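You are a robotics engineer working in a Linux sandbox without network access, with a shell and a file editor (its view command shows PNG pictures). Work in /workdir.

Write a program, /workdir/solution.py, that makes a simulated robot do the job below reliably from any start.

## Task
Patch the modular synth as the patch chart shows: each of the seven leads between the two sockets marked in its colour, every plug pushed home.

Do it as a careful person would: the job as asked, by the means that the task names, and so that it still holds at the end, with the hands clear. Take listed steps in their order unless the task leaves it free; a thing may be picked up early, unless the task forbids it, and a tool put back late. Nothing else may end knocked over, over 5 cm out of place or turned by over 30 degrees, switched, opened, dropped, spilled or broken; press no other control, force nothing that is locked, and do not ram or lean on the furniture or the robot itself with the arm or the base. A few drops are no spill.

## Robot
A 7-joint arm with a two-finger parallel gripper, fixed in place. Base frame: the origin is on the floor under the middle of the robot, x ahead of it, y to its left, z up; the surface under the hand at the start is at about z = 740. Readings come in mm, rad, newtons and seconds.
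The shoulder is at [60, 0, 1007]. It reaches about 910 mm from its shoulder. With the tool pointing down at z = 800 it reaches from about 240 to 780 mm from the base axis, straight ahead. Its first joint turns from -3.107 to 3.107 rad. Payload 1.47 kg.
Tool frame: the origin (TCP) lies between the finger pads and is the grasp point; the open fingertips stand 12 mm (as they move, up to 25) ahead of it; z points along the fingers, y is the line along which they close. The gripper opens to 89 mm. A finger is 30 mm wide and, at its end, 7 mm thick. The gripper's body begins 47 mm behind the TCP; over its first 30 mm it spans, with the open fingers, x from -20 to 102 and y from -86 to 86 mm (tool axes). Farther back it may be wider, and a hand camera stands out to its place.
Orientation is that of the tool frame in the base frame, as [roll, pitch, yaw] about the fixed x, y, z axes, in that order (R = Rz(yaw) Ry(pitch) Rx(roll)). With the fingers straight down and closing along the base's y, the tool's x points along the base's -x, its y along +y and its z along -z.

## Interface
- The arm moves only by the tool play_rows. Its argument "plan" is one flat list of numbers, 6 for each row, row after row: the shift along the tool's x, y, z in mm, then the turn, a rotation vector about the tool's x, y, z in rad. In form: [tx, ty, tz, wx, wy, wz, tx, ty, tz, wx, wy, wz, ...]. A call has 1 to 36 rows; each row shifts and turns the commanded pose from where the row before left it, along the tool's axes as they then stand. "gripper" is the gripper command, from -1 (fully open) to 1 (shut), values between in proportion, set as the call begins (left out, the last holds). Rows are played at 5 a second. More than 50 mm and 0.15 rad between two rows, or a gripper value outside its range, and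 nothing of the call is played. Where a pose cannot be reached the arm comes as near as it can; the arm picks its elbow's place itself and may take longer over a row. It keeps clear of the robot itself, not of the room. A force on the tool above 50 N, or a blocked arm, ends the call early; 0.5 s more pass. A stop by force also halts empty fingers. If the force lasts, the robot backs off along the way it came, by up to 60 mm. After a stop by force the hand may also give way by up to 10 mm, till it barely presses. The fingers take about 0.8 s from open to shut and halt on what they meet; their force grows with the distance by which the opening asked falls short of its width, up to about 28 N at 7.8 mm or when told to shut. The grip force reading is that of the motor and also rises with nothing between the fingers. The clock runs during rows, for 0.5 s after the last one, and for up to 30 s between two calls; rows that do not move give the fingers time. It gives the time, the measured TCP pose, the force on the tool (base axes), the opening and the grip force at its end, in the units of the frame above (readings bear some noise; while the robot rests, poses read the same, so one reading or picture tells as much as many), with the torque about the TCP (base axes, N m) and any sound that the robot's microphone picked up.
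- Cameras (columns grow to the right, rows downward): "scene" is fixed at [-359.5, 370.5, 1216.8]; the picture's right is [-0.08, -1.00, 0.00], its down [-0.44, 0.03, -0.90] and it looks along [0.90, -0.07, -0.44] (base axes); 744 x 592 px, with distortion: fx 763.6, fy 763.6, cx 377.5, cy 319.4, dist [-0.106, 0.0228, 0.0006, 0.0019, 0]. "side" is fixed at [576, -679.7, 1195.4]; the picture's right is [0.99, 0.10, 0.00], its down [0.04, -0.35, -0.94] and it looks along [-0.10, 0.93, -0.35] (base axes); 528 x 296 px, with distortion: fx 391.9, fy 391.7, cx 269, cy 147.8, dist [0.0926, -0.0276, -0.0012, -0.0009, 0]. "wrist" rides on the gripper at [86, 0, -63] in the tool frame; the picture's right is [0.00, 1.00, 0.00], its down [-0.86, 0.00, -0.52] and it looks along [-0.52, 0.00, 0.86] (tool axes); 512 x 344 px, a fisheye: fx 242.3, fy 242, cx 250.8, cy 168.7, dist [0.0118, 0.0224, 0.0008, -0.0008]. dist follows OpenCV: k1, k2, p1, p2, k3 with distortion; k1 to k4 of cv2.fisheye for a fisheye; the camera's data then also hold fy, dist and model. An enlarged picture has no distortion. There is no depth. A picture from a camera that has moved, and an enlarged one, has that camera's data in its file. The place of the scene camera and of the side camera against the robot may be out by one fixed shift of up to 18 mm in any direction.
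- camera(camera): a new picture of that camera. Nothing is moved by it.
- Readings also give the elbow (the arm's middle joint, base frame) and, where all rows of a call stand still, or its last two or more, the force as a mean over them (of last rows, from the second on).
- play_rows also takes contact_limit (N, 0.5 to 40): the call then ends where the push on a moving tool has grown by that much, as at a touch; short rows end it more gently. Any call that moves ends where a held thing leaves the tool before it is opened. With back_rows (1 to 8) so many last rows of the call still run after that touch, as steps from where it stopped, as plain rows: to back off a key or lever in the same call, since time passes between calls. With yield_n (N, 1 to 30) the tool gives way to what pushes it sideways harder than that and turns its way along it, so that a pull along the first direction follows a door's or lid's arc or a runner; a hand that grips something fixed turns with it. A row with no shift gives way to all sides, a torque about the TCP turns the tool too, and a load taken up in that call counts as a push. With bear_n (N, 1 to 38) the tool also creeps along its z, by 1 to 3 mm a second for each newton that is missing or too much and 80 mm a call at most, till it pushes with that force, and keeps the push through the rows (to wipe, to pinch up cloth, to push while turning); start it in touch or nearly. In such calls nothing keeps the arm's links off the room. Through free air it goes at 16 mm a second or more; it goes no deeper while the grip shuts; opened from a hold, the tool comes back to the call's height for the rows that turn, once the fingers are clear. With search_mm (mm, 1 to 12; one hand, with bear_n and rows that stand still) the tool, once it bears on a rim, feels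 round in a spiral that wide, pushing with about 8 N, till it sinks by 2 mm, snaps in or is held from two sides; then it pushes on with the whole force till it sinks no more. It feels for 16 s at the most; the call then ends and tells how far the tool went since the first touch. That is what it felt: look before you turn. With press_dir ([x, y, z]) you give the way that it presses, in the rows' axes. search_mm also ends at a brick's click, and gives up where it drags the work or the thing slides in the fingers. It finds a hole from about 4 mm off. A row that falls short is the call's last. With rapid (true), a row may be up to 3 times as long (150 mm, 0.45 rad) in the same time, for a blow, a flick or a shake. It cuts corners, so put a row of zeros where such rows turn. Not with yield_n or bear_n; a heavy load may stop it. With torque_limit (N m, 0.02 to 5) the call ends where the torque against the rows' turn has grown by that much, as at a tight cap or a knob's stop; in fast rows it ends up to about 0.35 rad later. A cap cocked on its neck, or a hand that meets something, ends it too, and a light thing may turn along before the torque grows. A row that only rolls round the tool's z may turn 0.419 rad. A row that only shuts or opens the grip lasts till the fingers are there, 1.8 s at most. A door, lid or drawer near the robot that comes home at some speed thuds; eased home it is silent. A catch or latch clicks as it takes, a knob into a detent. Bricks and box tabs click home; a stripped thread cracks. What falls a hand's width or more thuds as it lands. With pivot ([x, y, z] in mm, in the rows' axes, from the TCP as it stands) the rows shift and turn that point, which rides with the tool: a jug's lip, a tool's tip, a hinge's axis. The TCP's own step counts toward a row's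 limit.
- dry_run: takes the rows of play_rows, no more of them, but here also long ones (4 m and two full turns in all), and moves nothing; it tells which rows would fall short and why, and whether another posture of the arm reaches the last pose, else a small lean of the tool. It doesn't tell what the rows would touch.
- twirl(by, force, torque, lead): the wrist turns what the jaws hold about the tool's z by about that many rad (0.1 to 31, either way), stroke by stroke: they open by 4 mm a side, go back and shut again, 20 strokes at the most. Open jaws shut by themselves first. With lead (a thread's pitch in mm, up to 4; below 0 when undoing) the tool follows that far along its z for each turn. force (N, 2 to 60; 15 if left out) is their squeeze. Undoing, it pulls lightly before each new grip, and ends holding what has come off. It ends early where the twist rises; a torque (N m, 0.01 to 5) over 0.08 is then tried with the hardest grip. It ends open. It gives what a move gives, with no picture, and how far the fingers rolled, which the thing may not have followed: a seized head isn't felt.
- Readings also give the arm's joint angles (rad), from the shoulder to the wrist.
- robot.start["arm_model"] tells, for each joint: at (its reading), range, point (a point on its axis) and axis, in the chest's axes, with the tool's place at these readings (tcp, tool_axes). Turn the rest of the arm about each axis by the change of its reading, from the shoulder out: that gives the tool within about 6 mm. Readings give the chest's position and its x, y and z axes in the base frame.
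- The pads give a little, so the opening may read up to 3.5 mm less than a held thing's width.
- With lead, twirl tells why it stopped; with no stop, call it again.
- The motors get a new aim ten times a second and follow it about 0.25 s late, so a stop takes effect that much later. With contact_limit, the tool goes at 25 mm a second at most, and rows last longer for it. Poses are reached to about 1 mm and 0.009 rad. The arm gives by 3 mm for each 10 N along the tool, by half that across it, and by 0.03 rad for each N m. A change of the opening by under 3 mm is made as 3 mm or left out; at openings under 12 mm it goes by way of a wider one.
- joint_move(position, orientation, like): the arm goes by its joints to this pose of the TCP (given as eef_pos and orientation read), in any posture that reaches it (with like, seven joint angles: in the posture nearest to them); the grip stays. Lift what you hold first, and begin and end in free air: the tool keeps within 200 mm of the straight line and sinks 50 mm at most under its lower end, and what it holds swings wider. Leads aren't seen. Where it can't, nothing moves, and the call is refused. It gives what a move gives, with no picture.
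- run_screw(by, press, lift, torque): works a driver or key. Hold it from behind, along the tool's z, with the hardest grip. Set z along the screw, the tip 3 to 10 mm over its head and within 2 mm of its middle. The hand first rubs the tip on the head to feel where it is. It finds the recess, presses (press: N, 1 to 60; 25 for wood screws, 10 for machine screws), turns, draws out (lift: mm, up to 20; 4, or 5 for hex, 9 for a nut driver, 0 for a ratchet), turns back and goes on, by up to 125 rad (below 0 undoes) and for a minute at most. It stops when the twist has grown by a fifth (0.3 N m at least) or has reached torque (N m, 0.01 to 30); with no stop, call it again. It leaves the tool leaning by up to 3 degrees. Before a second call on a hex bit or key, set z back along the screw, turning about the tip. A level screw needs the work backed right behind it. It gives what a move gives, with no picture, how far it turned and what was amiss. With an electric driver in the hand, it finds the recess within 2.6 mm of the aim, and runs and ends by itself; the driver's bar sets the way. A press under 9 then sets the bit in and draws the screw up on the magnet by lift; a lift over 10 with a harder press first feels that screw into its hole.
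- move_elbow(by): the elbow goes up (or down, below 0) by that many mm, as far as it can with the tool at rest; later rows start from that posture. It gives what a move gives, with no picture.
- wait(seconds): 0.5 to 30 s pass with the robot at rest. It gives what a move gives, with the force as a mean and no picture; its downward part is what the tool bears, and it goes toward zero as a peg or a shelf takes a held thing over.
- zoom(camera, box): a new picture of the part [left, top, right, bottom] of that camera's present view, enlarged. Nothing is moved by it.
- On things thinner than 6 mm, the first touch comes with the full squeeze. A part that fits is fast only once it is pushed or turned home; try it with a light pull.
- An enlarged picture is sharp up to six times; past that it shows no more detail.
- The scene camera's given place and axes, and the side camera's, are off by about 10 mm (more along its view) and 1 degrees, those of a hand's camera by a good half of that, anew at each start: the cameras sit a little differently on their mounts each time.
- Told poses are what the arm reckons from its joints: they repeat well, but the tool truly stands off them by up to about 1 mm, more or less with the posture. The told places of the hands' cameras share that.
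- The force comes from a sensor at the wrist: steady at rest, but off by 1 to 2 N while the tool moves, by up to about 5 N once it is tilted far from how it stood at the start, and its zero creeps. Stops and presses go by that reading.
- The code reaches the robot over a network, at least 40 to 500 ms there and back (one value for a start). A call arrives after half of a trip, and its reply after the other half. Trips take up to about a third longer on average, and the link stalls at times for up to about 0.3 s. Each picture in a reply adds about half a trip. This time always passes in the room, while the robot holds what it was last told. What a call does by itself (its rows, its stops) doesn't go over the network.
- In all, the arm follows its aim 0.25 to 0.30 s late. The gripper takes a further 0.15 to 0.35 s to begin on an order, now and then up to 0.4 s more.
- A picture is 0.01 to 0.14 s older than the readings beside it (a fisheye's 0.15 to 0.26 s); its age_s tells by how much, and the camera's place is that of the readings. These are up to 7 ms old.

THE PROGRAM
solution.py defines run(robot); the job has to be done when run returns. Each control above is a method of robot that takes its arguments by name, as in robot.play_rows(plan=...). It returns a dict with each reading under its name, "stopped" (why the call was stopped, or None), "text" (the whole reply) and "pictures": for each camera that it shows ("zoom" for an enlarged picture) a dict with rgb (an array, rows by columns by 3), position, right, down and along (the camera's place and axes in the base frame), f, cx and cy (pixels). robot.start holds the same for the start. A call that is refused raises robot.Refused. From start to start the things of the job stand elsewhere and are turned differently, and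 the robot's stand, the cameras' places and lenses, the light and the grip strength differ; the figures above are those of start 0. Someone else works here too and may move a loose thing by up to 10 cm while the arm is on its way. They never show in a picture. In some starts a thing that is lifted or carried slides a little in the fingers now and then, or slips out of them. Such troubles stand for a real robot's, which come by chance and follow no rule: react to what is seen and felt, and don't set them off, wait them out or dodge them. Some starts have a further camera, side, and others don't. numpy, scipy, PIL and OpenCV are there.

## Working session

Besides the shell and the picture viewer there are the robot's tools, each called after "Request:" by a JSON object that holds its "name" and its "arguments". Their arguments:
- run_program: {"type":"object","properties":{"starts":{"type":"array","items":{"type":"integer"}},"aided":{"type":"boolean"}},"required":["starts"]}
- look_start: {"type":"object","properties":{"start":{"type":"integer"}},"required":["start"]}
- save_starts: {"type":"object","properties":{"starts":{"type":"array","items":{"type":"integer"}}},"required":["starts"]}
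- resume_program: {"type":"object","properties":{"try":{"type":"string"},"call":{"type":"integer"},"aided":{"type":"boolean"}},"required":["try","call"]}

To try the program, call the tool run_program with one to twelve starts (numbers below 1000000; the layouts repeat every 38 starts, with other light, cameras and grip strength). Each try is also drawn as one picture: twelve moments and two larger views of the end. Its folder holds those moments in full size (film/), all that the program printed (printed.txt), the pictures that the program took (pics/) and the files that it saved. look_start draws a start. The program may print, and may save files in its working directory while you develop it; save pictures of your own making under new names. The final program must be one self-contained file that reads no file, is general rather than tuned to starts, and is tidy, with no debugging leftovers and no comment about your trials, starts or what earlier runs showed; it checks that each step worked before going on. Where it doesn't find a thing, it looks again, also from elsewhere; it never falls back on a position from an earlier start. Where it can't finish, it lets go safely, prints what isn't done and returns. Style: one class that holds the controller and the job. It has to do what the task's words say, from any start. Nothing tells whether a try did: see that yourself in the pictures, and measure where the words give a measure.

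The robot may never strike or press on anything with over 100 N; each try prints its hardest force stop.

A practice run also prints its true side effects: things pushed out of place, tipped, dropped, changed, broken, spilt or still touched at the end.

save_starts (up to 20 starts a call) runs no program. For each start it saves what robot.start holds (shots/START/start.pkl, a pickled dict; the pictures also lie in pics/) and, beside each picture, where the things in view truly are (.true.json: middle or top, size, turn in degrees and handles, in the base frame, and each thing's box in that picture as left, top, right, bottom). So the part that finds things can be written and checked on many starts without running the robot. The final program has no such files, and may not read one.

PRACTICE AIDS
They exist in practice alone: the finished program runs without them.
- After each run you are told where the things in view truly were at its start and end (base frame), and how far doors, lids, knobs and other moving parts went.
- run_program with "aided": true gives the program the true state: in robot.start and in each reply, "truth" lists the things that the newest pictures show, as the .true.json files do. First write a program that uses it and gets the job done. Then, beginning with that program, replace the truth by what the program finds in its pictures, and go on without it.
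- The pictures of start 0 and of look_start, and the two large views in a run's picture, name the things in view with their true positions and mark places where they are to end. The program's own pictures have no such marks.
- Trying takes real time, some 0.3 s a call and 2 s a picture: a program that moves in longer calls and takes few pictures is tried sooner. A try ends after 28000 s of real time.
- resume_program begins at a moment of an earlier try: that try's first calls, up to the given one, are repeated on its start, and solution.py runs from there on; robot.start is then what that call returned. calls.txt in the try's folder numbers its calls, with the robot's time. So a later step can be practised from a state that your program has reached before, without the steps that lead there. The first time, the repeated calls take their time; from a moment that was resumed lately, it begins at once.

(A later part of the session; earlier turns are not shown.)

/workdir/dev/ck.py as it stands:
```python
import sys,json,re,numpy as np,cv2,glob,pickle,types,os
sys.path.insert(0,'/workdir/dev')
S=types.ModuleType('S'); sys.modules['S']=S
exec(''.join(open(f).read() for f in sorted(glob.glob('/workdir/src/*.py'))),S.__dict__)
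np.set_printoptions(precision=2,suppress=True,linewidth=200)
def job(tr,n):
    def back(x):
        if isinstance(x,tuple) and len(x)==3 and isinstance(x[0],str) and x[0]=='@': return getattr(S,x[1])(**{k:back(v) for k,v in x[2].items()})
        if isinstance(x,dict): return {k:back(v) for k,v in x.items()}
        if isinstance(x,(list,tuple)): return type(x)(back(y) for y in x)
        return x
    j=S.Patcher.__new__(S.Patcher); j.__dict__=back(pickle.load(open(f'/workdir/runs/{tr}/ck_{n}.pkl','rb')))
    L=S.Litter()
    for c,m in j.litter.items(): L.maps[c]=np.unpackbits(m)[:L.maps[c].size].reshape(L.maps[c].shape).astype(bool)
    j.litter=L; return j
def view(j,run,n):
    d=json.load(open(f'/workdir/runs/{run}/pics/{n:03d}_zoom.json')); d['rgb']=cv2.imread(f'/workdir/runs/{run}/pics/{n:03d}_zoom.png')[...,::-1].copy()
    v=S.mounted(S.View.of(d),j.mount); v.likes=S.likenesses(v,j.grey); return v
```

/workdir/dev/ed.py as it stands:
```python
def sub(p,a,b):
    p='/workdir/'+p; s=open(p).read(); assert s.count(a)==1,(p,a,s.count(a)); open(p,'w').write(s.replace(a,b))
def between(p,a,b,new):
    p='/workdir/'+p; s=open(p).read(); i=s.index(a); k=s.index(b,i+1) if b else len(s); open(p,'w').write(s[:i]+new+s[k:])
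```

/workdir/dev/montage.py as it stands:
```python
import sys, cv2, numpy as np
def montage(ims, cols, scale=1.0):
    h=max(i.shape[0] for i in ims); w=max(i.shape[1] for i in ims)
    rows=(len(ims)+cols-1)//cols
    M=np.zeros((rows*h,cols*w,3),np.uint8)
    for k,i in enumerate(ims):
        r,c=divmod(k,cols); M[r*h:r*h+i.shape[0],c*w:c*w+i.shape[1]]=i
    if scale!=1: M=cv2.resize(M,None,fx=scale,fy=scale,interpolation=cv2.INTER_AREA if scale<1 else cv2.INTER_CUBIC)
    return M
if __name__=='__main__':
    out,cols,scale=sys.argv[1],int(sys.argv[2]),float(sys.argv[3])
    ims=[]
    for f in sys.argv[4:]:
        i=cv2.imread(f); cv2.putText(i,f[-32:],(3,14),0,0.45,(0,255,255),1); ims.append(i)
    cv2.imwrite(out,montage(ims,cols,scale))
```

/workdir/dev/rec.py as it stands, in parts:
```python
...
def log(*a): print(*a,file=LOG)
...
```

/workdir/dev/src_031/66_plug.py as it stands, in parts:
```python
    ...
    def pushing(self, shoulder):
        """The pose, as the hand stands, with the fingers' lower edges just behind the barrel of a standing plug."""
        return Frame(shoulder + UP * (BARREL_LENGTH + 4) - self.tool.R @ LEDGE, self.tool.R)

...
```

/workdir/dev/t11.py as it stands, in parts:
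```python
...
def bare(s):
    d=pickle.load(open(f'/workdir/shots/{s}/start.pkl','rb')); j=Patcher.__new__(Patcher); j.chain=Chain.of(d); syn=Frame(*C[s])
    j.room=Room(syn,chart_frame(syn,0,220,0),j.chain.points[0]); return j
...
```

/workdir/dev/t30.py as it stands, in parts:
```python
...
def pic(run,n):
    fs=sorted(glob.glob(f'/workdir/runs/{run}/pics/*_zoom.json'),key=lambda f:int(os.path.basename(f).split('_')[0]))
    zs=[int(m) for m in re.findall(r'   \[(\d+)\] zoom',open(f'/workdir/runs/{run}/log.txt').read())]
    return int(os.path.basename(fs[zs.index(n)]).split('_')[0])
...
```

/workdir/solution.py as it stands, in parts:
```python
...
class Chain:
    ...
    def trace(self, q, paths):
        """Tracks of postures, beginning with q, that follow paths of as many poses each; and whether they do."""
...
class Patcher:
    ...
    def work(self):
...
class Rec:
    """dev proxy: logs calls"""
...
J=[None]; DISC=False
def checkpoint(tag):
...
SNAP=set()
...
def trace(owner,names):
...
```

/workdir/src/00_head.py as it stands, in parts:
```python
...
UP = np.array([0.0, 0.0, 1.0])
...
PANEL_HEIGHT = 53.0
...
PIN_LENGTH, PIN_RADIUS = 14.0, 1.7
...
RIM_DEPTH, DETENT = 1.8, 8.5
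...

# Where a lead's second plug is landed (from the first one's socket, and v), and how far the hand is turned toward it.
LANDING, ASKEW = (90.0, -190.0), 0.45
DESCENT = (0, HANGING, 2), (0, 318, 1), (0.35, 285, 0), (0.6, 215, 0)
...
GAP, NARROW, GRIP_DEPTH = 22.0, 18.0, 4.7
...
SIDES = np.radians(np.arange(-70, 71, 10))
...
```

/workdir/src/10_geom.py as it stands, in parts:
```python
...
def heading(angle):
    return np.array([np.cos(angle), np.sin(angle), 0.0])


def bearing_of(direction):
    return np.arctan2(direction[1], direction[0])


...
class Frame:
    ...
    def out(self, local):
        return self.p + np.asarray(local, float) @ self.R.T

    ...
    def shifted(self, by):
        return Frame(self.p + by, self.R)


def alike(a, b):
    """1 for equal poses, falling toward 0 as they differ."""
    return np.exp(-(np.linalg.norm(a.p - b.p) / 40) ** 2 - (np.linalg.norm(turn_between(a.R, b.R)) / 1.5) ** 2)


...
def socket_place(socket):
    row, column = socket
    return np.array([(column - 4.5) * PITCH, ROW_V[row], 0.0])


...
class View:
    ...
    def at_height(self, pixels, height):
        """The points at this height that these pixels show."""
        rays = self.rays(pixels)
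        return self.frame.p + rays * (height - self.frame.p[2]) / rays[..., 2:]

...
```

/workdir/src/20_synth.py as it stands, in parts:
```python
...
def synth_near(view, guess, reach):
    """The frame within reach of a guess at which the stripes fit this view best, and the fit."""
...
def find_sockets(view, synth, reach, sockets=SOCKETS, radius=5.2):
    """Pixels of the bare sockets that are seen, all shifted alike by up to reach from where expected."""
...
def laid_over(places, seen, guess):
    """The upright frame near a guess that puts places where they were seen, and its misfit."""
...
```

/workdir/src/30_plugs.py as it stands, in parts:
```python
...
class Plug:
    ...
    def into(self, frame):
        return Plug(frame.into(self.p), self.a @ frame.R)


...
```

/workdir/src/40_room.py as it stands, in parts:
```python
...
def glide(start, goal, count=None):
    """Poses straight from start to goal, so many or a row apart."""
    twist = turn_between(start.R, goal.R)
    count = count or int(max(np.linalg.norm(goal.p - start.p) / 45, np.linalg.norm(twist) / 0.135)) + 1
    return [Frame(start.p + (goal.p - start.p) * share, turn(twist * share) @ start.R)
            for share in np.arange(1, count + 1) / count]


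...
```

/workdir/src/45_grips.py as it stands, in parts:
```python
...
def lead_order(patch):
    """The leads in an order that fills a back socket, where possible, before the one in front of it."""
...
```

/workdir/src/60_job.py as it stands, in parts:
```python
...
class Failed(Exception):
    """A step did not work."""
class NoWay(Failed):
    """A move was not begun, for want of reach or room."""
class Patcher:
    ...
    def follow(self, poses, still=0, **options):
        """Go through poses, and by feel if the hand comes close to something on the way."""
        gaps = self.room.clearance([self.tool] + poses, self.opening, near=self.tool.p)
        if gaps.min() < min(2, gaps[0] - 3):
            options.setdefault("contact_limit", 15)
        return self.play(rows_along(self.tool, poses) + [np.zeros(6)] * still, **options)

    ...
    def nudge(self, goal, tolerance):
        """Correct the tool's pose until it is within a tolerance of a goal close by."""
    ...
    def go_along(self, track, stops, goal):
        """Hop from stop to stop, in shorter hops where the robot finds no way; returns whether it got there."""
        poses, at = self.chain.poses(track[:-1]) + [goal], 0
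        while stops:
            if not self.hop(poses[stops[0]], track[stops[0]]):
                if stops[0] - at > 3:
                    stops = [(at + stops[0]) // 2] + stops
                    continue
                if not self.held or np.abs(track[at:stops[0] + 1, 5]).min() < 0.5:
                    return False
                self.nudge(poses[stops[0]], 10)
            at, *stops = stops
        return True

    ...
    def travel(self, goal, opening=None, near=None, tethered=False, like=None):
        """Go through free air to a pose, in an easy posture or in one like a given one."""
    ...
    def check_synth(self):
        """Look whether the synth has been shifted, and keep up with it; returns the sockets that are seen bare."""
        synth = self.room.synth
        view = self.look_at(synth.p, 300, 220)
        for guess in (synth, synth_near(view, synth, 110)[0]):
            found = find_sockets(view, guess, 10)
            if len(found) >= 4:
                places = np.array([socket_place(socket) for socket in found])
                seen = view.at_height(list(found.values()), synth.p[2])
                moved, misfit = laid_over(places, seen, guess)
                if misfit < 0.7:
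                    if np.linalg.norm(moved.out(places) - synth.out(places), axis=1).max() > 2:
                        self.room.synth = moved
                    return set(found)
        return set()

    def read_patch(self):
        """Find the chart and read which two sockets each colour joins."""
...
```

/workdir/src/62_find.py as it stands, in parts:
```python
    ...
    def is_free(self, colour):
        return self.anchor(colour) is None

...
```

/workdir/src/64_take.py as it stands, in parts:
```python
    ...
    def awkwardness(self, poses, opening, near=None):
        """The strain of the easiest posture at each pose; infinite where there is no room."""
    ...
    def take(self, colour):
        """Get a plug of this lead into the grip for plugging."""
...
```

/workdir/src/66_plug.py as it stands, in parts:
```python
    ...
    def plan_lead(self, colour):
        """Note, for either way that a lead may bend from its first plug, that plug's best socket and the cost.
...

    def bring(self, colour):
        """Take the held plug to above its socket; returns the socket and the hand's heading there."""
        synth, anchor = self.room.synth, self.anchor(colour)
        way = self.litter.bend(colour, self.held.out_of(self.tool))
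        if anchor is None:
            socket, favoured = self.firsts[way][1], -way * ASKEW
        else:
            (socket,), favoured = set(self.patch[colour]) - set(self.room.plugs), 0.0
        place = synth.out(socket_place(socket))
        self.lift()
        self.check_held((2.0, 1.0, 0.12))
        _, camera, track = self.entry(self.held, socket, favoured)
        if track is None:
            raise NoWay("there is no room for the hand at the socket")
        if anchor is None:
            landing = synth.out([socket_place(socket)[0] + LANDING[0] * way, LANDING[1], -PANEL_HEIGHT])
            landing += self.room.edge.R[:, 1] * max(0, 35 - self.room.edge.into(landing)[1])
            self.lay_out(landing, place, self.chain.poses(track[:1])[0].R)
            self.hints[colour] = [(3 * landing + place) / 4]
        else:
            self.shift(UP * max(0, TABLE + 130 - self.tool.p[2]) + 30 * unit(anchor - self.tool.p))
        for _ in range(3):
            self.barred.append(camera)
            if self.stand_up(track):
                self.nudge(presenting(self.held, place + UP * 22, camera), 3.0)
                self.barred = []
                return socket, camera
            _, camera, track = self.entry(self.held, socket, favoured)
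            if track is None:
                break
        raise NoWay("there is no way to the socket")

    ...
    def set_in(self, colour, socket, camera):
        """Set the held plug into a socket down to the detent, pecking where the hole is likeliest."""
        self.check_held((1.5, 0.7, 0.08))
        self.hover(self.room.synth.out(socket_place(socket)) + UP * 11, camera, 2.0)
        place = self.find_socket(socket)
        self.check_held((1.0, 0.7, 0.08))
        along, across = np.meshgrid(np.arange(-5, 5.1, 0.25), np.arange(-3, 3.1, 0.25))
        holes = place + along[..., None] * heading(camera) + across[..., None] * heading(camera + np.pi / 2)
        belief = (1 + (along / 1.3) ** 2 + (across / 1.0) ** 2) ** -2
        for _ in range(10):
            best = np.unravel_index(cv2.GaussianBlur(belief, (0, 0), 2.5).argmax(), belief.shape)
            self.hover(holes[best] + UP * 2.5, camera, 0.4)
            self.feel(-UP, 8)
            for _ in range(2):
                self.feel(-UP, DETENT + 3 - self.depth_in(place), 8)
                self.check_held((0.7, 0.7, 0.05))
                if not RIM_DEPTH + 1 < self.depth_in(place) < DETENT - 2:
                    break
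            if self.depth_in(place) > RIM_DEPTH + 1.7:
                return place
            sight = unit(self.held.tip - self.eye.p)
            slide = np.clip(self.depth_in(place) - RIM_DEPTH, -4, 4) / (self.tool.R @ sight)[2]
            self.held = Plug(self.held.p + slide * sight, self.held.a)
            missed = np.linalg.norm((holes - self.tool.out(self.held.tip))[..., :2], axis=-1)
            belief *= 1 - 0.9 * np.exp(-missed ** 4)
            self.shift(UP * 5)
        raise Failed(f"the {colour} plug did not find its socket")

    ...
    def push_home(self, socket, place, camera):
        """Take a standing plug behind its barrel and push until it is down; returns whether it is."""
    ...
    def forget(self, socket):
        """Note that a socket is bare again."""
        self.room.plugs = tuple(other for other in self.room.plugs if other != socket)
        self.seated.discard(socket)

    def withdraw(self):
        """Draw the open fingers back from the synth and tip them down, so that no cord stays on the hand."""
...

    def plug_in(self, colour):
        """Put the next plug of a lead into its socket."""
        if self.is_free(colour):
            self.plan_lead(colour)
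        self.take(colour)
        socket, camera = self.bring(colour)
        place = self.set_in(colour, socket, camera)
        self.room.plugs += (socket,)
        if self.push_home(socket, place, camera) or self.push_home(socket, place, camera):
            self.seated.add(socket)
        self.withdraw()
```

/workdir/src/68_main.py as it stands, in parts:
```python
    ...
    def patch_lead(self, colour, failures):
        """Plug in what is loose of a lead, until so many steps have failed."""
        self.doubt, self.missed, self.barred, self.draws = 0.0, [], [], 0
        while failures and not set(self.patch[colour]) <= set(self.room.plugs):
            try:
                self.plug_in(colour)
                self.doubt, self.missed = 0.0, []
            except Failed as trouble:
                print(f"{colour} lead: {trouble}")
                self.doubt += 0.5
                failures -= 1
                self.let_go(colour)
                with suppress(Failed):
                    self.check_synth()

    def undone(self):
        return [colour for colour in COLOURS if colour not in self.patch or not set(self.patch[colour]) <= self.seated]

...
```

```bash
cd /workdir/dev; cat > t32.py <<'E'
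from ck import *
from S import *
from t30 import pic
for run in sorted(os.path.basename(r) for r in glob.glob('/workdir/runs/04[02]_*')+glob.glob('/workdir/runs/03[78]_*')):
    cks=sorted(int(x.split('_')[-1][:-4]) for x in glob.glob(f'/workdir/runs/{run}/ck_*.pkl'))
    if not cks: continue
    try:
        j=job(run,cks[-1])
        zs=re.findall(r"   \[(\d+)\] zoom \{'camera': '(\w+)'",open(f'/workdir/runs/{run}/log.txt').read())
        if zs[-1][1]!='wrist' or int(zs[-1][0])<cks[-1]: continue
        v=view(j,run,pic(run,int(zs[-1][0])))
    except Exception as e: print(run,e); continue
    f=set(find_sockets(v,j.room.synth,10)); g=set(find_sockets(v,j.room.synth,3))
    print(run,len(j.room.plugs),'bare',len(f-set(j.room.plugs)),'false',f&set(j.room.plugs),'| r3',len(g-set(j.room.plugs)),g&set(j.room.plugs))
E
python3 t32.py; cd ..; python3 dev/montage.py /tmp/m100.png 2 0.9 runs/042_start9/pics/877_zoom.png $(ls runs/042_start13/pics/*zoom.png | sort -V | tail -1)
```

```text
040_start1 3 bare 3 false set() | r3 2 set()
040_start10 14 bare 6 false set() | r3 6 set()
040_start11 14 bare 5 false set() | r3 5 set()
040_start2 14 bare 5 false set() | r3 5 set()
040_start5 14 bare 5 false set() | r3 5 set()
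040_start6 14 bare 6 false set() | r3 6 set()
040_start7 14 bare 5 false set() | r3 5 set()
040_start9 4 bare 0 false set() | r3 0 set()
042_start12 14 bare 5 false set() | r3 5 set()
042_start13 14 bare 4 false set() | r3 5 set()
042_start16 12 bare 8 false set() | r3 8 set()
042_start21 14 bare 4 false set() | r3 4 set()
042_start24 14 bare 5 false set() | r3 5 set()
042_start9 14 bare 6 false set() | r3 6 set()
```

View /tmp/m100.png

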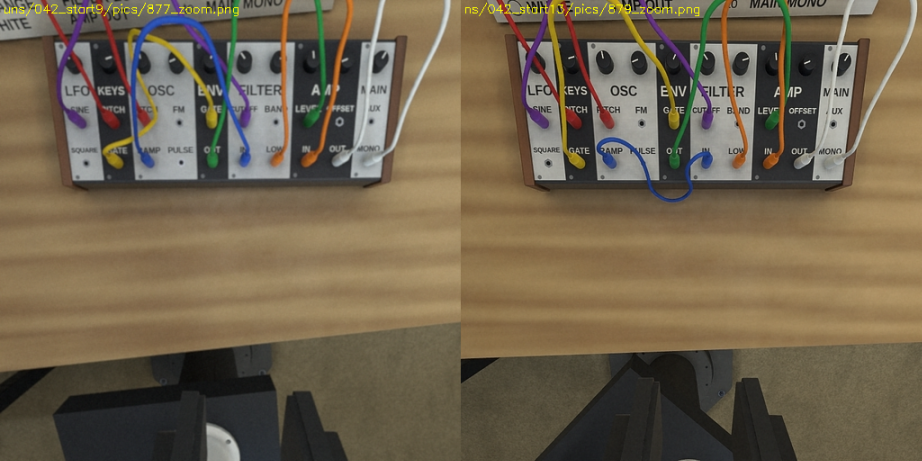

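```bash
cd /workdir; grep -c "< push_home True" runs/04[02]_*/log.txt | tr '\n' ' '; echo; grep -c "< push_home False" runs/04[02]_*/log.txt runs/038*/log.txt | grep -v ":0"; grep -h "^! plug_in" runs/04[02]_*/log.txt | sed 's/\(red\|blue\|green\|white\|yellow\|orange\|purple\)/X/' | cut -c1-80 | sort | uniq -c | sort -rn
```

```text
runs/040_start1/log.txt:3 runs/040_start10/log.txt:13 runs/040_start11/log.txt:14 runs/040_start2/log.txt:14 runs/040_start5/log.txt:14 runs/040_start6/log.txt:14 runs/040_start7/log.txt:14 runs/040_start9/log.txt:4 runs/042_start12/log.txt:14 runs/042_start13/log.txt:14 runs/042_start16/log.txt:12 runs/042_start21/log.txt:14 runs/042_start24/log.txt:14 runs/042_start9/log.txt:14 
runs/040_start1/log.txt:1
runs/040_start10/log.txt:1
runs/040_start6/log.txt:1
      6 ! plug_in Failed: there is no clear way
      6 ! plug_in Failed: the fingers met something beside the X plug
      5 ! plug_in Failed: the fingers did not close on the X plug's barrel
      5 ! plug_in Failed: no socket is seen
      3 ! plug_in Failed: the arm fell short of its pose
      2 ! plug_in Failed: the plug slipped out of the fingers
      2 ! plug_in Failed: the X plug is not where it was
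      2 ! plug_in Failed: the X plug could not be taken
      1 ! plug_in Failed: there is no way to the socket
      1 ! plug_in Failed: there is no room at the X plug
      1 ! plug_in Failed: the plug has turned in the fingers
      1 ! plug_in Failed: the plug did not stay in its socket
      1 ! plug_in Failed: the force on the tool passed its limit at 197 N (the readings 
```

```bash
cd /workdir; grep -n -B14 "197 N" runs/040*/log.txt | head -24 | cut -c1-230; grep -n -A12 "< push_home False" runs/040_start10/log.txt | cut -c1-200; grep -n -B14 "< push_home False" runs/040_start10/log.txt | cut -c1-200
```

```text
runs/040_start6/log.txt-425-   [234] zoom {'camera': 'wrist', 'box': [171, 150, 362, 283]}
runs/040_start6/log.txt-426-< fit_plug [Plug([432.   301.03 744.85],[-0.35 -0.3  -0.89]),0.32]
runs/040_start6/log.txt-427-! seen_anew Failed: the red plug is not where it was
runs/040_start6/log.txt-428-   [235 t=358.0] play_rows 5 {'contact_limit': 3.0} p=[422.8, 298.5, 778.0] F=[0.1, 0.2, 0.0] w=22.0 q=[0.7, 0.2, -0.0, 2.5, -0.2, 0.1, 0.4]   
runs/040_start6/log.txt-429-> close_on red Plug([ 3.19 -0.   30.66],[-0.71  0.    0.71]) Grip(45,-1,12,0)
runs/040_start6/log.txt-430-   [236 t=359.6] play_rows 2 {'gripper': 1.0} p=[422.8, 298.5, 778.0] F=[0.5, 0.1, 0.1] w=11.2 q=[0.7, 0.2, -0.0, 2.5, -0.2, 0.1, 0.4]   
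runs/040_start6/log.txt-431-   [237 t=361.6] play_rows 2  p=[417.6, 294.9, 832.3] F=[0.6, 0.3, 0.1] w=10.8 q=[0.7, 0.1, 0.0, 2.5, -0.2, 0.3, 0.3]   
runs/040_start6/log.txt-432-> lay_down red
runs/040_start6/log.txt-433-> handy_spot red
runs/040_start6/log.txt-434-< handy_spot Plug([448.22 189.24 745.35],[ 0.17 -0.98  0.  ])
runs/040_start6/log.txt-435-   [238 t=362.8] play_rows 1  p=[416.9, 294.9, 865.0] F=[0.5, 0.2, 0.1] w=10.8 q=[0.7, -0.0, 0.0, 2.5, -0.1, 0.4, 0.3]   
runs/040_start6/log.txt-436-   [239 t=365.0] joint_move 0  p=[426.9, 261.3, 960.1] F=[0.1, 0.4, 0.0] w=10.8 q=[0.7, -0.2, 0.0, 2.3, -0.3, 0.9, -0.1]   
runs/040_start6/log.txt-437-   [240 t=366.7] joint_move 0  p=[444.3, 209.2, 939.4] F=[-0.5, 0.3, -0.7] w=11.2 q=[0.9, 0.2, -0.1, 1.9, -0.6, 1.5, -0.6]   
runs/040_start6/log.txt-438-   [241 t=367.9] joint_move 0  p=[443.5, 208.6, 858.9] F=[-0.4, -0.2, -1.0] w=11.2 q=[0.9, 0.4, -0.1, 2.0, -0.6, 1.4, -0.6]   
runs/040_start6/log.txt:439:   [242 t=369.2] joint_move 0  p=[445.2, 207.9, 811.5] F=[-0.2, 0.3, 0.0] w=10.8 q=[0.9, 0.5, -0.1, 2.0, -0.6, 1.3, -0.6]  the force on the tool passed its limit at 197 N (the readings are from 
runs/040_start6/log.txt:440:! lay_down Failed: the force on the tool passed its limit at 197 N (the readings are from after the stop); the commanded pose is now the measured one
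runs/040_start6/log.txt:441:! take Failed: the force on the tool passed its limit at 197 N (the readings are from after the stop); the commanded pose is now the measured one
runs/040_start6/log.txt:442:! plug_in Failed: the force on the tool passed its limit at 197 N (the readings are from after the stop); the commanded pose is now the measured one
1554:< push_home False
1555-> push_home [0,9] [549.81 284.97 792.98] 0.79
1556-   [827 t=1303.9] play_rows 3 {'gripper': 0.51} p=[540.3, 275.3, 840.5] F=[-0.9, -0.4, 23.3] w=22.4 q=[0.2, 0.9, 0.1, 2.3, -0.5, -1.4, -0.1]   
1557-   [828 t=1305.4] play_rows 3  p=[541.4, 272.8, 842.1] F=[2.1, 1.3, 15.9] w=22.1 q=[0.2, 0.8, 0.1, 2.4, -0.5, -1.3, -0.1]   
1558-   [829 t=1306.8] play_rows 3  p=[540.1, 272.0, 842.4] F=[3.3, 0.6, 10.2] w=21.6 q=[0.2, 0.8, 0.1, 2.4, -0.5, -1.3, -0.1]   
1559-   [830 t=1308.3] play_rows 3  p=[539.0, 273.0, 842.2] F=[2.9, 0.2, 5.6] w=21.6 q=[0.2, 0.8, 0.1, 2.4, -0.5, -1.3, -0.1]   
1560-! push_home Failed: the arm fell short of its pose
1561-   [831] zoom {'camera': 'scene', 'box': [401, 314, 555, 438]}
1562-   [832] zoom {'camera': 'wrist', 'box': [167, 190, 327, 302]}
1563-! plug_in Failed: the arm fell short of its pose
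1564-> let_go white
1565-> release
1566-   [833 t=1310.8] play_rows 3  p=[539.1, 272.9, 842.2] F=[2.9, 0.2, 5.5] w=21.6 q=[0.2, 0.8, 0.1, 2.4, -0.5, -1.3, -0.1]   
1540-< set_in [549.81 284.97 792.98]
1541-> push_home [0,9] [549.81 284.97 792.98] 0.79
1542-   [815 t=1282.2] play_rows 3 {'gripper': 0.42} p=[534.4, 268.5, 823.8] F=[0.5, 0.4, 0.2] w=25.9 q=[0.2, 0.8, 0.1, 2.4, -0.5, -1.2, -0.1]   
1543-   [816 t=1283.7] play_rows 3  p=[539.5, 272.9, 845.8] F=[0.8, 0.2, 0.1] w=25.9 q=[0.2, 0.8, 0.1, 2.4, -0.5, -1.3, -0.1]   
1544-   [817 t=1285.2] play_rows 3  p=[540.7, 274.2, 845.4] F=[0.7, 0.2, 0.1] w=25.9 q=[0.2, 0.8, 0.1, 2.4, -0.5, -1.3, -0.1]   
1545-   [818 t=1286.6] play_rows 3  p=[539.9, 273.1, 846.5] F=[0.6, 0.3, 0.1] w=25.9 q=[0.2, 0.8, 0.1, 2.4, -0.5, -1.3, -0.1]   
1546-   [819 t=1288.5] play_rows 2 {'gripper': 1.0} p=[539.9, 273.0, 846.4] F=[0.9, 0.2, 0.1] w=7.2 q=[0.2, 0.8, 0.1, 2.4, -0.5, -1.3, -0.1]   
1547-   [820 t=1290.6] play_rows 6 {'bear_n': 14, 'yield_n': 6} p=[541.4, 274.4, 845.6] F=[0.6, 0.0, 13.7] w=7.2 q=[0.2, 0.8, 0.1, 2.4, -0.5, -1.3, -0.1]   
1548-   [821 t=1292.7] play_rows 6 {'bear_n': 22, 'yield_n': 6} p=[541.0, 274.3, 844.4] F=[-2.8, -2.0, 21.2] w=7.2 q=[0.2, 0.8, 0.1, 2.4, -0.5, -1.3, -0.1]   
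1549-   [822 t=1294.7] play_rows 6 {'bear_n': 30, 'yield_n': 6} p=[541.2, 274.2, 843.6] F=[-4.0, -3.2, 29.9] w=7.2 q=[0.2, 0.8, 0.1, 2.4, -0.5, -1.4, -0.1]   
1550-   [823 t=1296.8] play_rows 6 {'bear_n': 38, 'yield_n': 6} p=[540.7, 273.6, 842.3] F=[-3.8, -4.2, 37.8] w=7.2 q=[0.2, 0.9, 0.1, 2.3, -0.5, -1.4, -0.1]   
1551-   [824 t=1299.3] play_rows 8 {'bear_n': 38, 'yield_n': 6} p=[540.0, 273.1, 841.3] F=[-5.6, -4.9, 38.9] w=7.2 q=[0.2, 0.9, 0.1, 2.3, -0.5, -1.5, -0.1]   
1552-   [825 t=1300.3] play_rows 1  p=[540.2, 273.4, 841.6] F=[-1.7, -2.1, 25.5] w=7.2 q=[0.2, 0.9, 0.1, 2.3, -0.5, -1.5, -0.1]   
1553-   [826 t=1302.2] play_rows 3 {'gripper': 0.42} p=[540.8, 273.9, 840.3] F=[0.5, -0.4, 22.5] w=26.9 q=[0.2, 0.9, 0.1, 2.3, -0.5, -1.4, -0.1]   
1554:< push_home False
```

```bash
cd /workdir; cp -r src dev/src_042; cat > /tmp/p7.py <<'E'
import sys; sys.path.insert(0,'/workdir/dev')
from ed import *
sub('60_job','''                self.nudge(poses[stops[0]], 10)
            at, *stops = stops''','''                if self.follow(glide(self.tool, poses[stops[0]]), 2):
                    raise Failed(self.reply["stopped"])
                if alike(self.tool, poses[stops[0]]) < 0.9:
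                    return False
            at, *stops = stops''')
sub('60_job','''        """Look whether the synth has been shifted, and keep up with it; returns the sockets that are seen bare."""''',
'''        """Look whether the synth has been shifted or a plug has come out, and keep up with it."""''')
sub('60_job','''                        self.room.synth = moved
                    return set(found)
        return set()
''','''                        self.room.synth = moved
                    for socket in found:
                        self.forget(socket)
                    return
''')
sub('00_head','''# Where a lead's second plug is landed (from the first one's socket, and v), and how far the hand is turned toward it.
LANDING, ASKEW = (90.0, -190.0), 0.45''','''# Where a lead's second plug may be landed (from the first one's socket, and v), and how far the hand is turned toward it.
LANDINGS, ASKEW = ((90, -190), (120, -170), (145, -150)), 0.45''')
sub('66_plug','''            landing = synth.out([socket_place(socket)[0] + LANDING[0] * way, LANDING[1], -PANEL_HEIGHT])
            landing += self.room.edge.R[:, 1] * max(0, 35 - self.room.edge.into(landing)[1])
''','''            landing = self.landing(socket, way)
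''')
sub('66_plug','''    def bring(self, colour):''','''    def landing(self, socket, way):
        """Where to let a lead's second plug down: before the first one's socket, aside, and not too near the robot."""
        spots = self.room.synth.out([[socket_place(socket)[0] + way * u, v, -PANEL_HEIGHT] for u, v in LANDINGS])
        spot = spots[np.minimum(np.hypot(spots[:, 0], spots[:, 1]), 270).argmax()]
        return spot + self.room.edge.R[:, 1] * max(0, 35 - self.room.edge.into(spot)[1])

    def bring(self, colour):''')
between('66_plug','    def plug_in(self, colour):',None,'''    def return_to(self, socket):
        """Put the open fingers around a plug that stands in a socket; returns its place and the hand's heading."""
        place = self.room.synth.out(socket_place(socket))
        cameras = bearing_of(self.room.synth.R[:, 1]) + SIDES
        poses = [pushing(place + UP * (PIN_LENGTH - DETENT), camera) for camera in cameras]
        costs = self.awkwardness(poses, NARROW) + np.abs(SIDES) + self.doubt * self.random.random(len(SIDES))
        if not np.isfinite(costs).any():
            raise NoWay("there is no room for the hand at the socket")
        pose, camera = poses[costs.argmin()], cameras[costs.argmin()]
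        self.travel(pose.shifted(UP * 12 - 45 * heading(camera)), NARROW)
        self.follow(glide(self.tool, pose), contact_limit=6)
        return place, camera

    def plug_in(self, colour):
        """Put the next plug of a lead into its socket, unless one stands there already, and push it home."""
        standing = set(self.patch[colour]) & set(self.room.plugs) - self.seated
        if standing:
            socket = standing.pop()
            place, camera = self.return_to(socket)
        else:
            if self.is_free(colour):
                self.plan_lead(colour)
            self.take(colour)
            socket, camera = self.bring(colour)
            place = self.set_in(colour, socket, camera)
            self.room.plugs += (socket,)
        if self.push_home(socket, place, camera) or self.push_home(socket, place, camera):
            self.seated.add(socket)
        self.withdraw()
        if socket not in self.seated:
            raise Failed(f"the {colour} plug did not go home")
''')
sub('68_main','''        while failures and not set(self.patch[colour]) <= set(self.room.plugs):''','''        while failures and colour in self.undone():''')
sub('68_main','''            for _ in range(2):
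                for colour in lead_order(self.patch):
                    self.patch_lead(colour, 6)
''','''            for _ in range(3):
                for colour in lead_order(self.patch):
                    self.patch_lead(colour, 6)
                with suppress(Failed):
                    self.check_synth()
                if not self.undone():
                    break
''')
E
cat dev/ed.py; python3 /tmp/p7.py; tail -42 src/66_plug.py
```

```text
def sub(p,a,b):
    p='/workdir/'+p; s=open(p).read(); assert s.count(a)==1,(p,a,s.count(a)); open(p,'w').write(s.replace(a,b))
def between(p,a,b,new):
    p='/workdir/'+p; s=open(p).read(); i=s.index(a); k=s.index(b,i+1) if b else len(s); open(p,'w').write(s[:i]+new+s[k:])
        self.take_by_neck(place, camera, wide)
        rest, down = self.force, False
        yielding = 2.5 + np.linalg.norm(rest[:2])
        for force, rocking in ((14, None), (22, None), (30, None), (38, None), (38, camera)):
            if self.opening < 2.5:
                self.forget(socket)
                self.shift(UP * 25)
                raise Failed("the plug did not stay in its socket")
            self.press(force, yielding, rocking)
            down = self.tool.out(LEDGE)[2] < place[2] + BARREL_LENGTH + 2 and 5 < self.opening < 8.5
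            if down or "snap" in self.heard:
                self.press(max(force, 22), yielding)
                break
        self.ease_off(rest)
        self.play([np.zeros(6)] * 3, opening=wide)
        return down or "snap" in self.heard

    def forget(self, socket):
        """Note that a socket is bare again."""
        self.room.plugs = tuple(other for other in self.room.plugs if other != socket)
        self.seated.discard(socket)

    def withdraw(self):
        """Draw the open fingers back from the synth and tip them down, so that no cord stays on the hand."""
        back = -unit(self.tool.R[:, 2] * [1, 1, 0])
        self.shift(UP * 12 + 40 * back)
        for length, lean in ((65, 0.7), (45, 0.5)):
            with suppress(NoWay):
                return self.travel(Frame(self.tool.p + length * back + UP * 30, leaning(bearing_of(-back), lean)),
                                   tethered=True)

    def plug_in(self, colour):
        """Put the next plug of a lead into its socket."""
        if self.is_free(colour):
            self.plan_lead(colour)
        self.take(colour)
        socket, camera = self.bring(colour)
        place = self.set_in(colour, socket, camera)
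        self.room.plugs += (socket,)
        if self.push_home(socket, place, camera) or self.push_home(socket, place, camera):
            self.seated.add(socket)
        self.withdraw()Traceback (most recent call last):
  File "/tmp/p7.py", line 3, in <module>
    sub('60_job','''                self.nudge(poses[stops[0]], 10)
    ~~~^^^^^^^^^^^^^^^^^^^^^^^^^^^^^^^^^^^^^^^^^^^^^^^^^^^^^^^^^^^^
                at, *stops = stops''','''                if self.follow(glide(self.tool, poses[stops[0]]), 2):
                ^^^^^^^^^^^^^^^^^^^^^^^^^^^^^^^^^^^^^^^^^^^^^^^^^^^^^^^^^^^^^^^^^^^^^^^^^^^^^^^^^^^^^^^^^^^^^^
    ...<2 lines>...
                        return False
                        ^^^^^^^^^^^^
                at, *stops = stops''')
                ^^^^^^^^^^^^^^^^^^^^^^
  File "/workdir/dev/ed.py", line 2, in sub
    p='/workdir/'+p; s=open(p).read(); assert s.count(a)==1,(p,a,s.count(a)); open(p,'w').write(s.replace(a,b))
                       ~~~~^^^
FileNotFoundError: [Errno 2] No such file or directory: '/workdir/60_job'
```

```bash
cd /workdir; sed -i -E "s/(sub|between)\('([0-9]+_[a-z]+)'/\1('src\/\2.py'/" /tmp/p7.py; python3 /tmp/p7.py && cat > dev/e6.py <<'E'
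_pl=Patcher.patch_lead
def pl(j,colour,n):
    if colour not in j.undone(): return
    _pl(j,colour,n); print(colour,[int(s in j.seated) for s in j.patch[colour]],round(j.robot.t),end='; '); checkpoint(colour)
    if j.robot.t>3300: raise Failed('too long')
Patcher.patch_lead=pl
_pr=Patcher.prepare
def pr(j): _pr(j); checkpoint('prepared')
Patcher.prepare=pr
trace(Patcher,['return_to','forget'][:1])
def run(robot):
    j=Patcher(Rec(robot)); J[0]=j; J.append(robot.start)
    SNAP.update('withdraw tug let_go draw_out lay_down'.split())
    try: j.work()
    except Exception as e: print(repr(e)); log(traceback.format_exc())
E
cat > dev/e8.py <<'E'
_cs=Patcher.check_synth
ONCE=[]
def cs(j):
    _cs(j)
    if len(j.seated)==14 and not ONCE:
        ONCE.append(1); k=int(abs(j.room.synth.p[0]))%4
        for s in [[(1,1),(0,6)],[(1,4),(0,2)],[(1,7),(0,9)],[(1,5),(0,4)]][k]: j.seated.discard(s)
        print('DISCARDED',k)
Patcher.check_synth=cs
E
cat dev/mk.py; python3 dev/mk.py rec e6 e8; python3 -m pyflakes solution.py 2>/dev/null | head; python3 -c "import ast;ast.parse(open('solution.py').read())"
```

```text
import sys,glob
src=''.join(open(f).read() for f in sorted(glob.glob('/workdir/src/*.py')))
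for n in sys.argv[1:]: src+='\n\n'+open(f'/workdir/dev/{n}.py').read()
compile(src,'solution.py','exec'); open('/workdir/solution.py','w').write(src); print(len(src.splitlines()),'lines')
2219 lines
```

Request:
{"name": "run_program", "arguments": {"starts": [16,24,15,17]}}

```text
start 16: the program ran to its end; ended at 1492 s after 1010 calls; force stops 0; side effects: none; picture: runs/043_start16/film.png
truly, at the start (base frame, mm): red patch lead middle [169.0, 641.0, 742.0]; red patch plug middle [206.0, 549.0, 745.0], turned -142.0 degrees; red patch plug middle [242.0, 574.0, 745.0], turned -145.0 degrees; yellow patch lead middle [464.0, 197.0, 742.0]; yellow patch plug middle [365.0, 213.0, 745.0], turned -111.0 degrees; yellow patch plug middle [382.0, 254.0, 745.0], turned -104.0 degrees; purple patch lead middle [694.0, 120.0, 743.0]; purple patch plug middle [638.0, 212.0, 745.0], turned -159.0 degrees; purple patch plug middle [683.0, 211.0, 745.0], turned -151.0 degrees; blue patch lead middle [106.0, 356.0, 742.0]; blue patch plug middle [197.0, 317.0, 745.0], turned -98.0 degrees; blue patch plug middle [205.0, 360.0, 745.0], turned -98.0 degrees; green patch lead middle [200.0, 690.0, 742.0]; green patch plug middle [256.0, 607.0, 745.0], turned -131.0 degrees; green patch plug middle [286.0, 640.0, 745.0], turned -131.0 degrees; orange patch lead middle [660.0, 94.0, 744.0]
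truly, at the end (base frame, mm): red patch lead middle [369.0, 473.0, 872.0]; red patch plug middle [337.0, 441.0, 803.0], turned -179.0 degrees; red patch plug middle [361.0, 416.0, 803.0], turned -117.0 degrees; yellow patch lead middle [322.0, 409.0, 827.0]; yellow patch plug middle [410.0, 366.0, 803.0], turned 59.0 degrees; yellow patch plug middle [309.0, 414.0, 803.0], turned 127.0 degrees; purple patch lead middle [394.0, 425.0, 879.0]; purple patch plug middle [434.0, 341.0, 803.0], turned 69.0 degrees; purple patch plug middle [313.0, 466.0, 803.0], turned 2.0 degrees; blue patch lead middle [391.0, 385.0, 875.0]; blue patch plug middle [333.0, 389.0, 803.0], turned -146.0 degrees; blue patch plug middle [406.0, 313.0, 803.0], turned -107.0 degrees; green patch lead middle [453.0, 339.0, 886.0]; green patch plug middle [382.0, 339.0, 803.0], turned -163.0 degrees; green patch plug middle [483.0, 290.0, 803.0], turned -95.0 degrees; orange patch lead middle [460.0, 302.0, 890.0]
red [1, 1] 213; purple [1, 1] 376; yellow lead: the yellow plug is not seen where it was
yellow [1, 1] 699; green [1, 1] 863; blue [1, 1] 1012; orange lead: the fingers met something beside the orange plug
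orange [1, 1] 1247; white [1, 1] 1400; DISCARDED 0
red [1, 1] 1445; orange [1, 1] 1480; All seven leads are patched.

start 24: the program ran to its end; ended at 2172 s after 1278 calls; force stops 0; side effects: none; picture: runs/043_start24/film.png
truly, at the start (base frame, mm): red patch lead middle [456.0, 326.0, 742.0]; red patch plug middle [462.0, 227.0, 745.0], turned -161.0 degrees; red patch plug middle [504.0, 240.0, 745.0], turned -161.0 degrees; yellow patch lead middle [371.0, -362.0, 742.0]; yellow patch plug middle [349.0, -265.0, 745.0], turned -180.0 degrees; yellow patch plug middle [393.0, -264.0, 745.0], turned 96.0 degrees; purple patch lead middle [489.0, -418.0, 742.0]; purple patch plug middle [524.0, -323.0, 745.0], turned 150.0 degrees; purple patch plug middle [548.0, -344.0, 745.0], turned 162.0 degrees; blue patch lead middle [422.0, 104.0, 742.0]; blue patch plug middle [358.0, 28.0, 745.0], turned 154.0 degrees; blue patch plug middle [397.0, 7.0, 745.0], turned 128.0 degrees; green patch lead middle [599.0, 319.0, 742.0]; green patch plug middle [555.0, 230.0, 745.0], turned 170.0 degrees; green patch plug middle [598.0, 219.0, 745.0], turned 170.0 degrees; orange patch lead middle [393.0, -402.0, 744.0]
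truly, at the end (base frame, mm): red patch lead middle [546.0, 81.0, 884.0]; red patch plug middle [509.0, 87.0, 803.0], turned 167.0 degrees; red patch plug middle [509.0, 52.0, 803.0], turned -155.0 degrees; yellow patch lead middle [530.0, 41.0, 879.0]; yellow patch plug middle [511.0, -18.0, 803.0], turned -9.0 degrees; yellow patch plug middle [470.0, 86.0, 803.0], turned -23.0 degrees; purple patch lead middle [539.0, 35.0, 879.0]; purple patch plug middle [511.0, -53.0, 803.0], turned 34.0 degrees; purple patch plug middle [508.0, 122.0, 803.0], turned -47.0 degrees; blue patch lead middle [468.0, 40.0, 821.0]; blue patch plug middle [472.0, -54.0, 803.0], turned 177.0 degrees; blue patch plug middle [470.0, 51.0, 803.0], turned -16.0 degrees; green patch lead middle [518.0, -66.0, 891.0]; green patch plug middle [472.0, -19.0, 803.0], turned 156.0 degrees; green patch plug middle [513.0, -123.0, 803.0], turned -147.0 degrees; orange patch lead middle [504.0, -63.0, 843.0]
red [1, 1] 220; purple [1, 1] 385; yellow [1, 1] 562; green [1, 1] 737; blue lead: there is no clear way
blue lead: the blue plug could not be taken
blue [1, 1] 1250; orange lead: the fingers met something beside the orange plug
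orange [1, 1] 1513; white lead: the fingers met something beside the white plug
white lead: the fingers did not close on the white plug's barrel
white lead: the fingers did not close on the white plug's barrel
white lead: the fingers did not close on the white plug's barrel
white [1, 1] 1957; DISCARDED 3
purple lead: the purple plug did not go home
purple [1, 1] 2122; green [1, 1] 2156; All seven leads are patched.

start 15: the program ran to its end; ended at 1263 s after 865 calls; force stops 0; side effects: none; picture: runs/043_start15/film.png
truly, at the start (base frame, mm): red patch lead middle [216.0, 568.0, 742.0]; red patch plug middle [253.0, 476.0, 745.0], turned -142.0 degrees; red patch plug middle [289.0, 501.0, 745.0], turned -142.0 degrees; yellow patch lead middle [554.0, 48.0, 742.0]; yellow patch plug middle [474.0, 107.0, 745.0], turned -137.0 degrees; yellow patch plug middle [506.0, 136.0, 745.0], turned -137.0 degrees; purple patch lead middle [721.0, 98.0, 742.0]; purple patch plug middle [646.0, 163.0, 745.0], turned -141.0 degrees; purple patch plug middle [675.0, 185.0, 745.0], turned -136.0 degrees; blue patch lead middle [115.0, 361.0, 742.0]; blue patch plug middle [167.0, 276.0, 745.0], turned -133.0 degrees; blue patch plug middle [199.0, 307.0, 745.0], turned -133.0 degrees; green patch lead middle [342.0, 697.0, 742.0]; green patch plug middle [390.0, 610.0, 745.0], turned -136.0 degrees; green patch plug middle [422.0, 639.0, 745.0], turned -136.0 degrees; orange patch lead middle [664.0, 57.0, 742.0]
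truly, at the end (base frame, mm): red patch lead middle [392.0, 439.0, 887.0]; red patch plug middle [367.0, 417.0, 803.0], turned -133.0 degrees; red patch plug middle [392.0, 392.0, 803.0], turned -112.0 degrees; yellow patch lead middle [411.0, 397.0, 883.0]; yellow patch plug middle [441.0, 342.0, 803.0], turned 86.0 degrees; yellow patch plug middle [339.0, 390.0, 803.0], turned 19.0 degrees; purple patch lead middle [420.0, 398.0, 883.0]; purple patch plug middle [465.0, 317.0, 803.0], turned 77.0 degrees; purple patch plug middle [343.0, 442.0, 803.0], turned 8.0 degrees; blue patch lead middle [416.0, 348.0, 891.0]; blue patch plug middle [364.0, 365.0, 803.0], turned -148.0 degrees; blue patch plug middle [437.0, 290.0, 803.0], turned -106.0 degrees; green patch lead middle [480.0, 309.0, 891.0]; green patch plug middle [413.0, 315.0, 803.0], turned -163.0 degrees; green patch plug middle [514.0, 267.0, 803.0], turned -109.0 degrees; orange patch lead middle [497.0, 291.0, 879.0]
red [1, 1] 207; purple [1, 1] 366; yellow [1, 1] 518; green [1, 1] 674; blue [1, 1] 830; orange [1, 1] 985; white lead: there is no room at the white plug
white [1, 1] 1176; DISCARDED 2
green [1, 1] 1220; white [1, 1] 1251; All seven leads are patched.

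start 17: the program ran to its end; ended at 4250 s after 2671 calls; force stops 0; side effects: none; picture: runs/043_start17/film.png
truly, at the start (base frame, mm): red patch lead middle [257.0, 604.0, 742.0]; red patch plug middle [291.0, 511.0, 745.0], turned -144.0 degrees; red patch plug middle [328.0, 535.0, 745.0], turned -145.0 degrees; yellow patch lead middle [517.0, 104.0, 742.0]; yellow patch plug middle [460.0, 186.0, 745.0], turned -156.0 degrees; yellow patch plug middle [501.0, 203.0, 745.0], turned -155.0 degrees; purple patch lead middle [815.0, 54.0, 742.0]; purple patch plug middle [740.0, 120.0, 745.0], turned -142.0 degrees; purple patch plug middle [776.0, 146.0, 745.0], turned -141.0 degrees; blue patch lead middle [180.0, 429.0, 742.0]; blue patch plug middle [215.0, 343.0, 745.0], turned -156.0 degrees; blue patch plug middle [256.0, 360.0, 745.0], turned -161.0 degrees; green patch lead middle [336.0, 667.0, 742.0]; green patch plug middle [394.0, 586.0, 745.0], turned -128.0 degrees; green patch plug middle [423.0, 619.0, 745.0], turned -128.0 degrees; orange patch lead middle [762.0, 21.0, 742.0]
truly, at the end (base frame, mm): red patch lead middle [453.0, 363.0, 869.0]; red patch plug middle [403.0, 334.0, 803.0], turned -138.0 degrees; red patch plug middle [435.0, 319.0, 803.0], turned -121.0 degrees; yellow patch lead middle [452.0, 341.0, 859.0]; yellow patch plug middle [498.0, 289.0, 803.0], turned 85.0 degrees; yellow patch plug middle [386.0, 299.0, 803.0], turned 45.0 degrees; purple patch lead middle [445.0, 293.0, 875.0]; purple patch plug middle [529.0, 273.0, 803.0], turned 89.0 degrees; purple patch plug middle [372.0, 350.0, 804.0], turned 73.0 degrees; blue patch lead middle [492.0, 319.0, 853.0]; blue patch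 plug middle [517.0, 382.0, 756.0], turned 179.0 degrees; blue patch plug middle [512.0, 238.0, 804.0], turned -102.0 degrees; green patch lead middle [547.0, 270.0, 891.0]; green patch plug middle [481.0, 253.0, 803.0], turned -137.0 degrees; green patch plug middle [592.0, 243.0, 803.0], turned -93.0 degrees; orange patch lead middle [570.0, 260.0, 877.0]
red [1, 1] 230; purple [1, 1] 400; yellow [1, 1] 569; green [1, 1] 748; blue [1, 1] 909; orange [1, 1] 1075; white [1, 1] 1256; purple lead: the fingers met something beside the purple plug
purple lead: the purple plug could not be taken
purple lead: the purple plug could not be taken
purple lead: the purple plug could not be taken
purple lead: the arm fell short of its pose
purple lead: the purple plug could not be taken
purple [0, 1] 2255; blue lead: there is no room at the blue plug
blue lead: the blue plug could not be taken
blue lead: the blue plug could not be taken
blue lead: the blue plug could not be taken
blue lead: the blue plug could not be taken
blue lead: the blue plug could not be taken
blue [0, 1] 3205; purple lead: the purple plug could not be taken
purple lead: the purple plug could not be taken
purple lead: the purple plug could not be taken
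purple lead: the purple plug could not be taken
purple lead: the purple plug could not be taken
purple lead: the purple plug could not be taken
purple [0, 1] 4246; too long
Not done: purple, blue
```

```bash
cd /workdir; grep -n "^CK" runs/043_start17/log.txt; n=$(grep -n "^CK .* white" runs/043_start17/log.txt | head -1 | cut -d: -f1); sed -n "$n,+14p" runs/043_start17/log.txt | cut -c1-200; ls runs/043_start17 | grep -v "^ck" | head -60 | tr '\n' ' '
```

```text
52:CK 34 prepared
262:CK 141 red
474:CK 250 purple
691:CK 360 yellow
905:CK 471 green
1112:CK 575 blue
1319:CK 679 orange
1541:CK 793 white
2398:CK 1422 purple
3164:CK 1993 blue
4054:CK 2661 purple
CK 793 white
> check_synth
   [794 t=1260.6] joint_move 0  p=[524.9, 115.8, 1023.6] F=[0.0, -0.2, 0.4] w=26.1 q=[0.0, 0.0, -0.3, 2.2, -1.8, -0.8, 1.0]   
   [795 t=1263.2] joint_move 0  p=[496.9, 210.9, 1024.2] F=[0.0, 0.1, 0.3] w=26.1 q=[0.5, -0.3, -0.0, 2.5, -0.7, 0.4, 0.6]   
   [796 t=1265.7] joint_move 0  p=[479.1, 272.2, 1009.4] F=[-0.1, -0.1, 0.4] w=26.1 q=[0.6, -0.1, -0.0, 2.1, -0.0, 0.9, 0.3]   
   [797 t=1266.8] play_rows 1  p=[479.1, 272.3, 1009.2] F=[0.0, -0.1, 0.4] w=26.1 q=[0.6, -0.1, -0.0, 2.1, -0.0, 0.9, 0.3]   
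   [798] zoom {'camera': 'wrist', 'box': [99, 0, 409, 211]}
> plug_in purple
> take purple
> locate purple
> plugs_near purple [400.28 284.34 755.62]
   [799 t=1269.3] joint_move 0  p=[356.1, 254.2, 962.7] F=[0.0, -0.1, 0.4] w=26.1 q=[0.7, -0.4, 0.0, 2.6, -0.0, 0.8, -0.1]   
   [800 t=1271.4] play_rows 4 {'gripper': 0.51} p=[356.4, 254.1, 962.8] F=[0.1, -0.2, 0.3] w=22.1 q=[0.7, -0.4, 0.0, 2.6, -0.0, 0.8, -0.1]   
   [801 t=1272.4] play_rows 1  p=[356.4, 254.1, 962.8] F=[0.1, -0.1, 0.2] w=22.1 q=[0.7, -0.4, 0.0, 2.6, -0.0, 0.8, -0.1]   
   [802] zoom {'camera': 'wrist', 'box': [138, 23, 372, 187]}
calls.txt d_0090_withdraw.jpg d_0141_withdraw.jpg d_0201_withdraw.jpg d_0250_withdraw.jpg d_0309_withdraw.jpg d_0360_withdraw.jpg d_0420_withdraw.jpg d_0471_withdraw.jpg d_0528_withdraw.jpg d_0575_withdraw.jpg d_0631_withdraw.jpg d_0679_withdraw.jpg d_0743_withdraw.jpg d_0793_withdraw.jpg d_0824_tug.jpg d_0853_tug.jpg d_0877_tug.jpg d_0899_let_go.jpg d_0932_tug.jpg d_0960_tug.jpg d_0985_tug.jpg d_1011_tug.jpg d_1014_let_go.jpg d_1045_tug.jpg d_1070_tug.jpg d_1096_tug.jpg d_1121_tug.jpg d_1124_let_go.jpg d_1153_tug.jpg d_1179_tug.jpg d_1204_tug.jpg d_1229_tug.jpg d_1232_let_go.jpg d_1260_tug.jpg d_1286_tug.jpg d_1308_let_go.jpg d_1337_tug.jpg d_1363_tug.jpg d_1391_tug.jpg d_1416_tug.jpg d_1419_let_go.jpg d_1439_let_go.jpg d_1469_tug.jpg d_1495_tug.jpg d_1521_tug.jpg d_1547_tug.jpg d_1550_let_go.jpg d_1579_tug.jpg d_1605_tug.jpg d_1631_tug.jpg d_1657_tug.jpg d_1660_let_go.jpg d_1689_tug.jpg d_1715_tug.jpg d_1741_tug.jpg d_1767_tug.jpg d_1770_let_go.jpg d_1799_tug.jpg d_1825_tug.jpg 
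```

```bash
cd /workdir/dev; cat > t33.py <<'E'
from ck import *
from S import *
from t30 import pic
run='043_start17'; j=job(run,793); v=view(j,run,pic(run,798))
print(j.room.synth.p, bearing_of(j.room.synth.R[:,0]))
img=v.rgb.copy()
for g in (j.room.synth, synth_near(v,j.room.synth,110)[0]):
    f=find_sockets(v,g,10); print(g.p,bearing_of(g.R[:,0]),sorted(f),set(f)&set(j.room.plugs))
    if len(f)>=2:
        places=np.array([socket_place(s) for s in f]); seen=v.at_height(list(f.values()),j.room.synth.p[2])
        m,mis=laid_over(places,seen,g); print(m.p,mis, (j.room.synth.into(seen)-places).round(1))
    if g is j.room.synth:
        for s,p in f.items(): cv2.circle(img,tuple(int(x) for x in p),9,(255,0,255),1)
cv2.imwrite('/tmp/m101.png',cv2.resize(img[...,::-1],None,fx=1.5,fy=1.5))
E
python3 t33.py
```

```text
[524.91 299.71 792.86] -0.7184268414478215
[524.91 299.71 792.86] -0.7184268414478215 [(0, 3), (1, 0), (1, 8), (1, 9)] {(1, 0)}
[525.74 299.35 792.86] 0.6111566577698035 [[0.2 0.1 0. ]
 [2.8 1.2 0. ]
 [0.3 0.1 0. ]
 [1.1 0.2 0. ]]
[524.91 299.71 792.86] -0.7184268414478215 [(0, 3), (1, 0), (1, 8), (1, 9)] {(1, 0)}
[525.74 299.35 792.86] 0.6111566577698035 [[0.2 0.1 0. ]
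 [2.8 1.2 0. ]
 [0.3 0.1 0. ]
 [1.1 0.2 0. ]]
```

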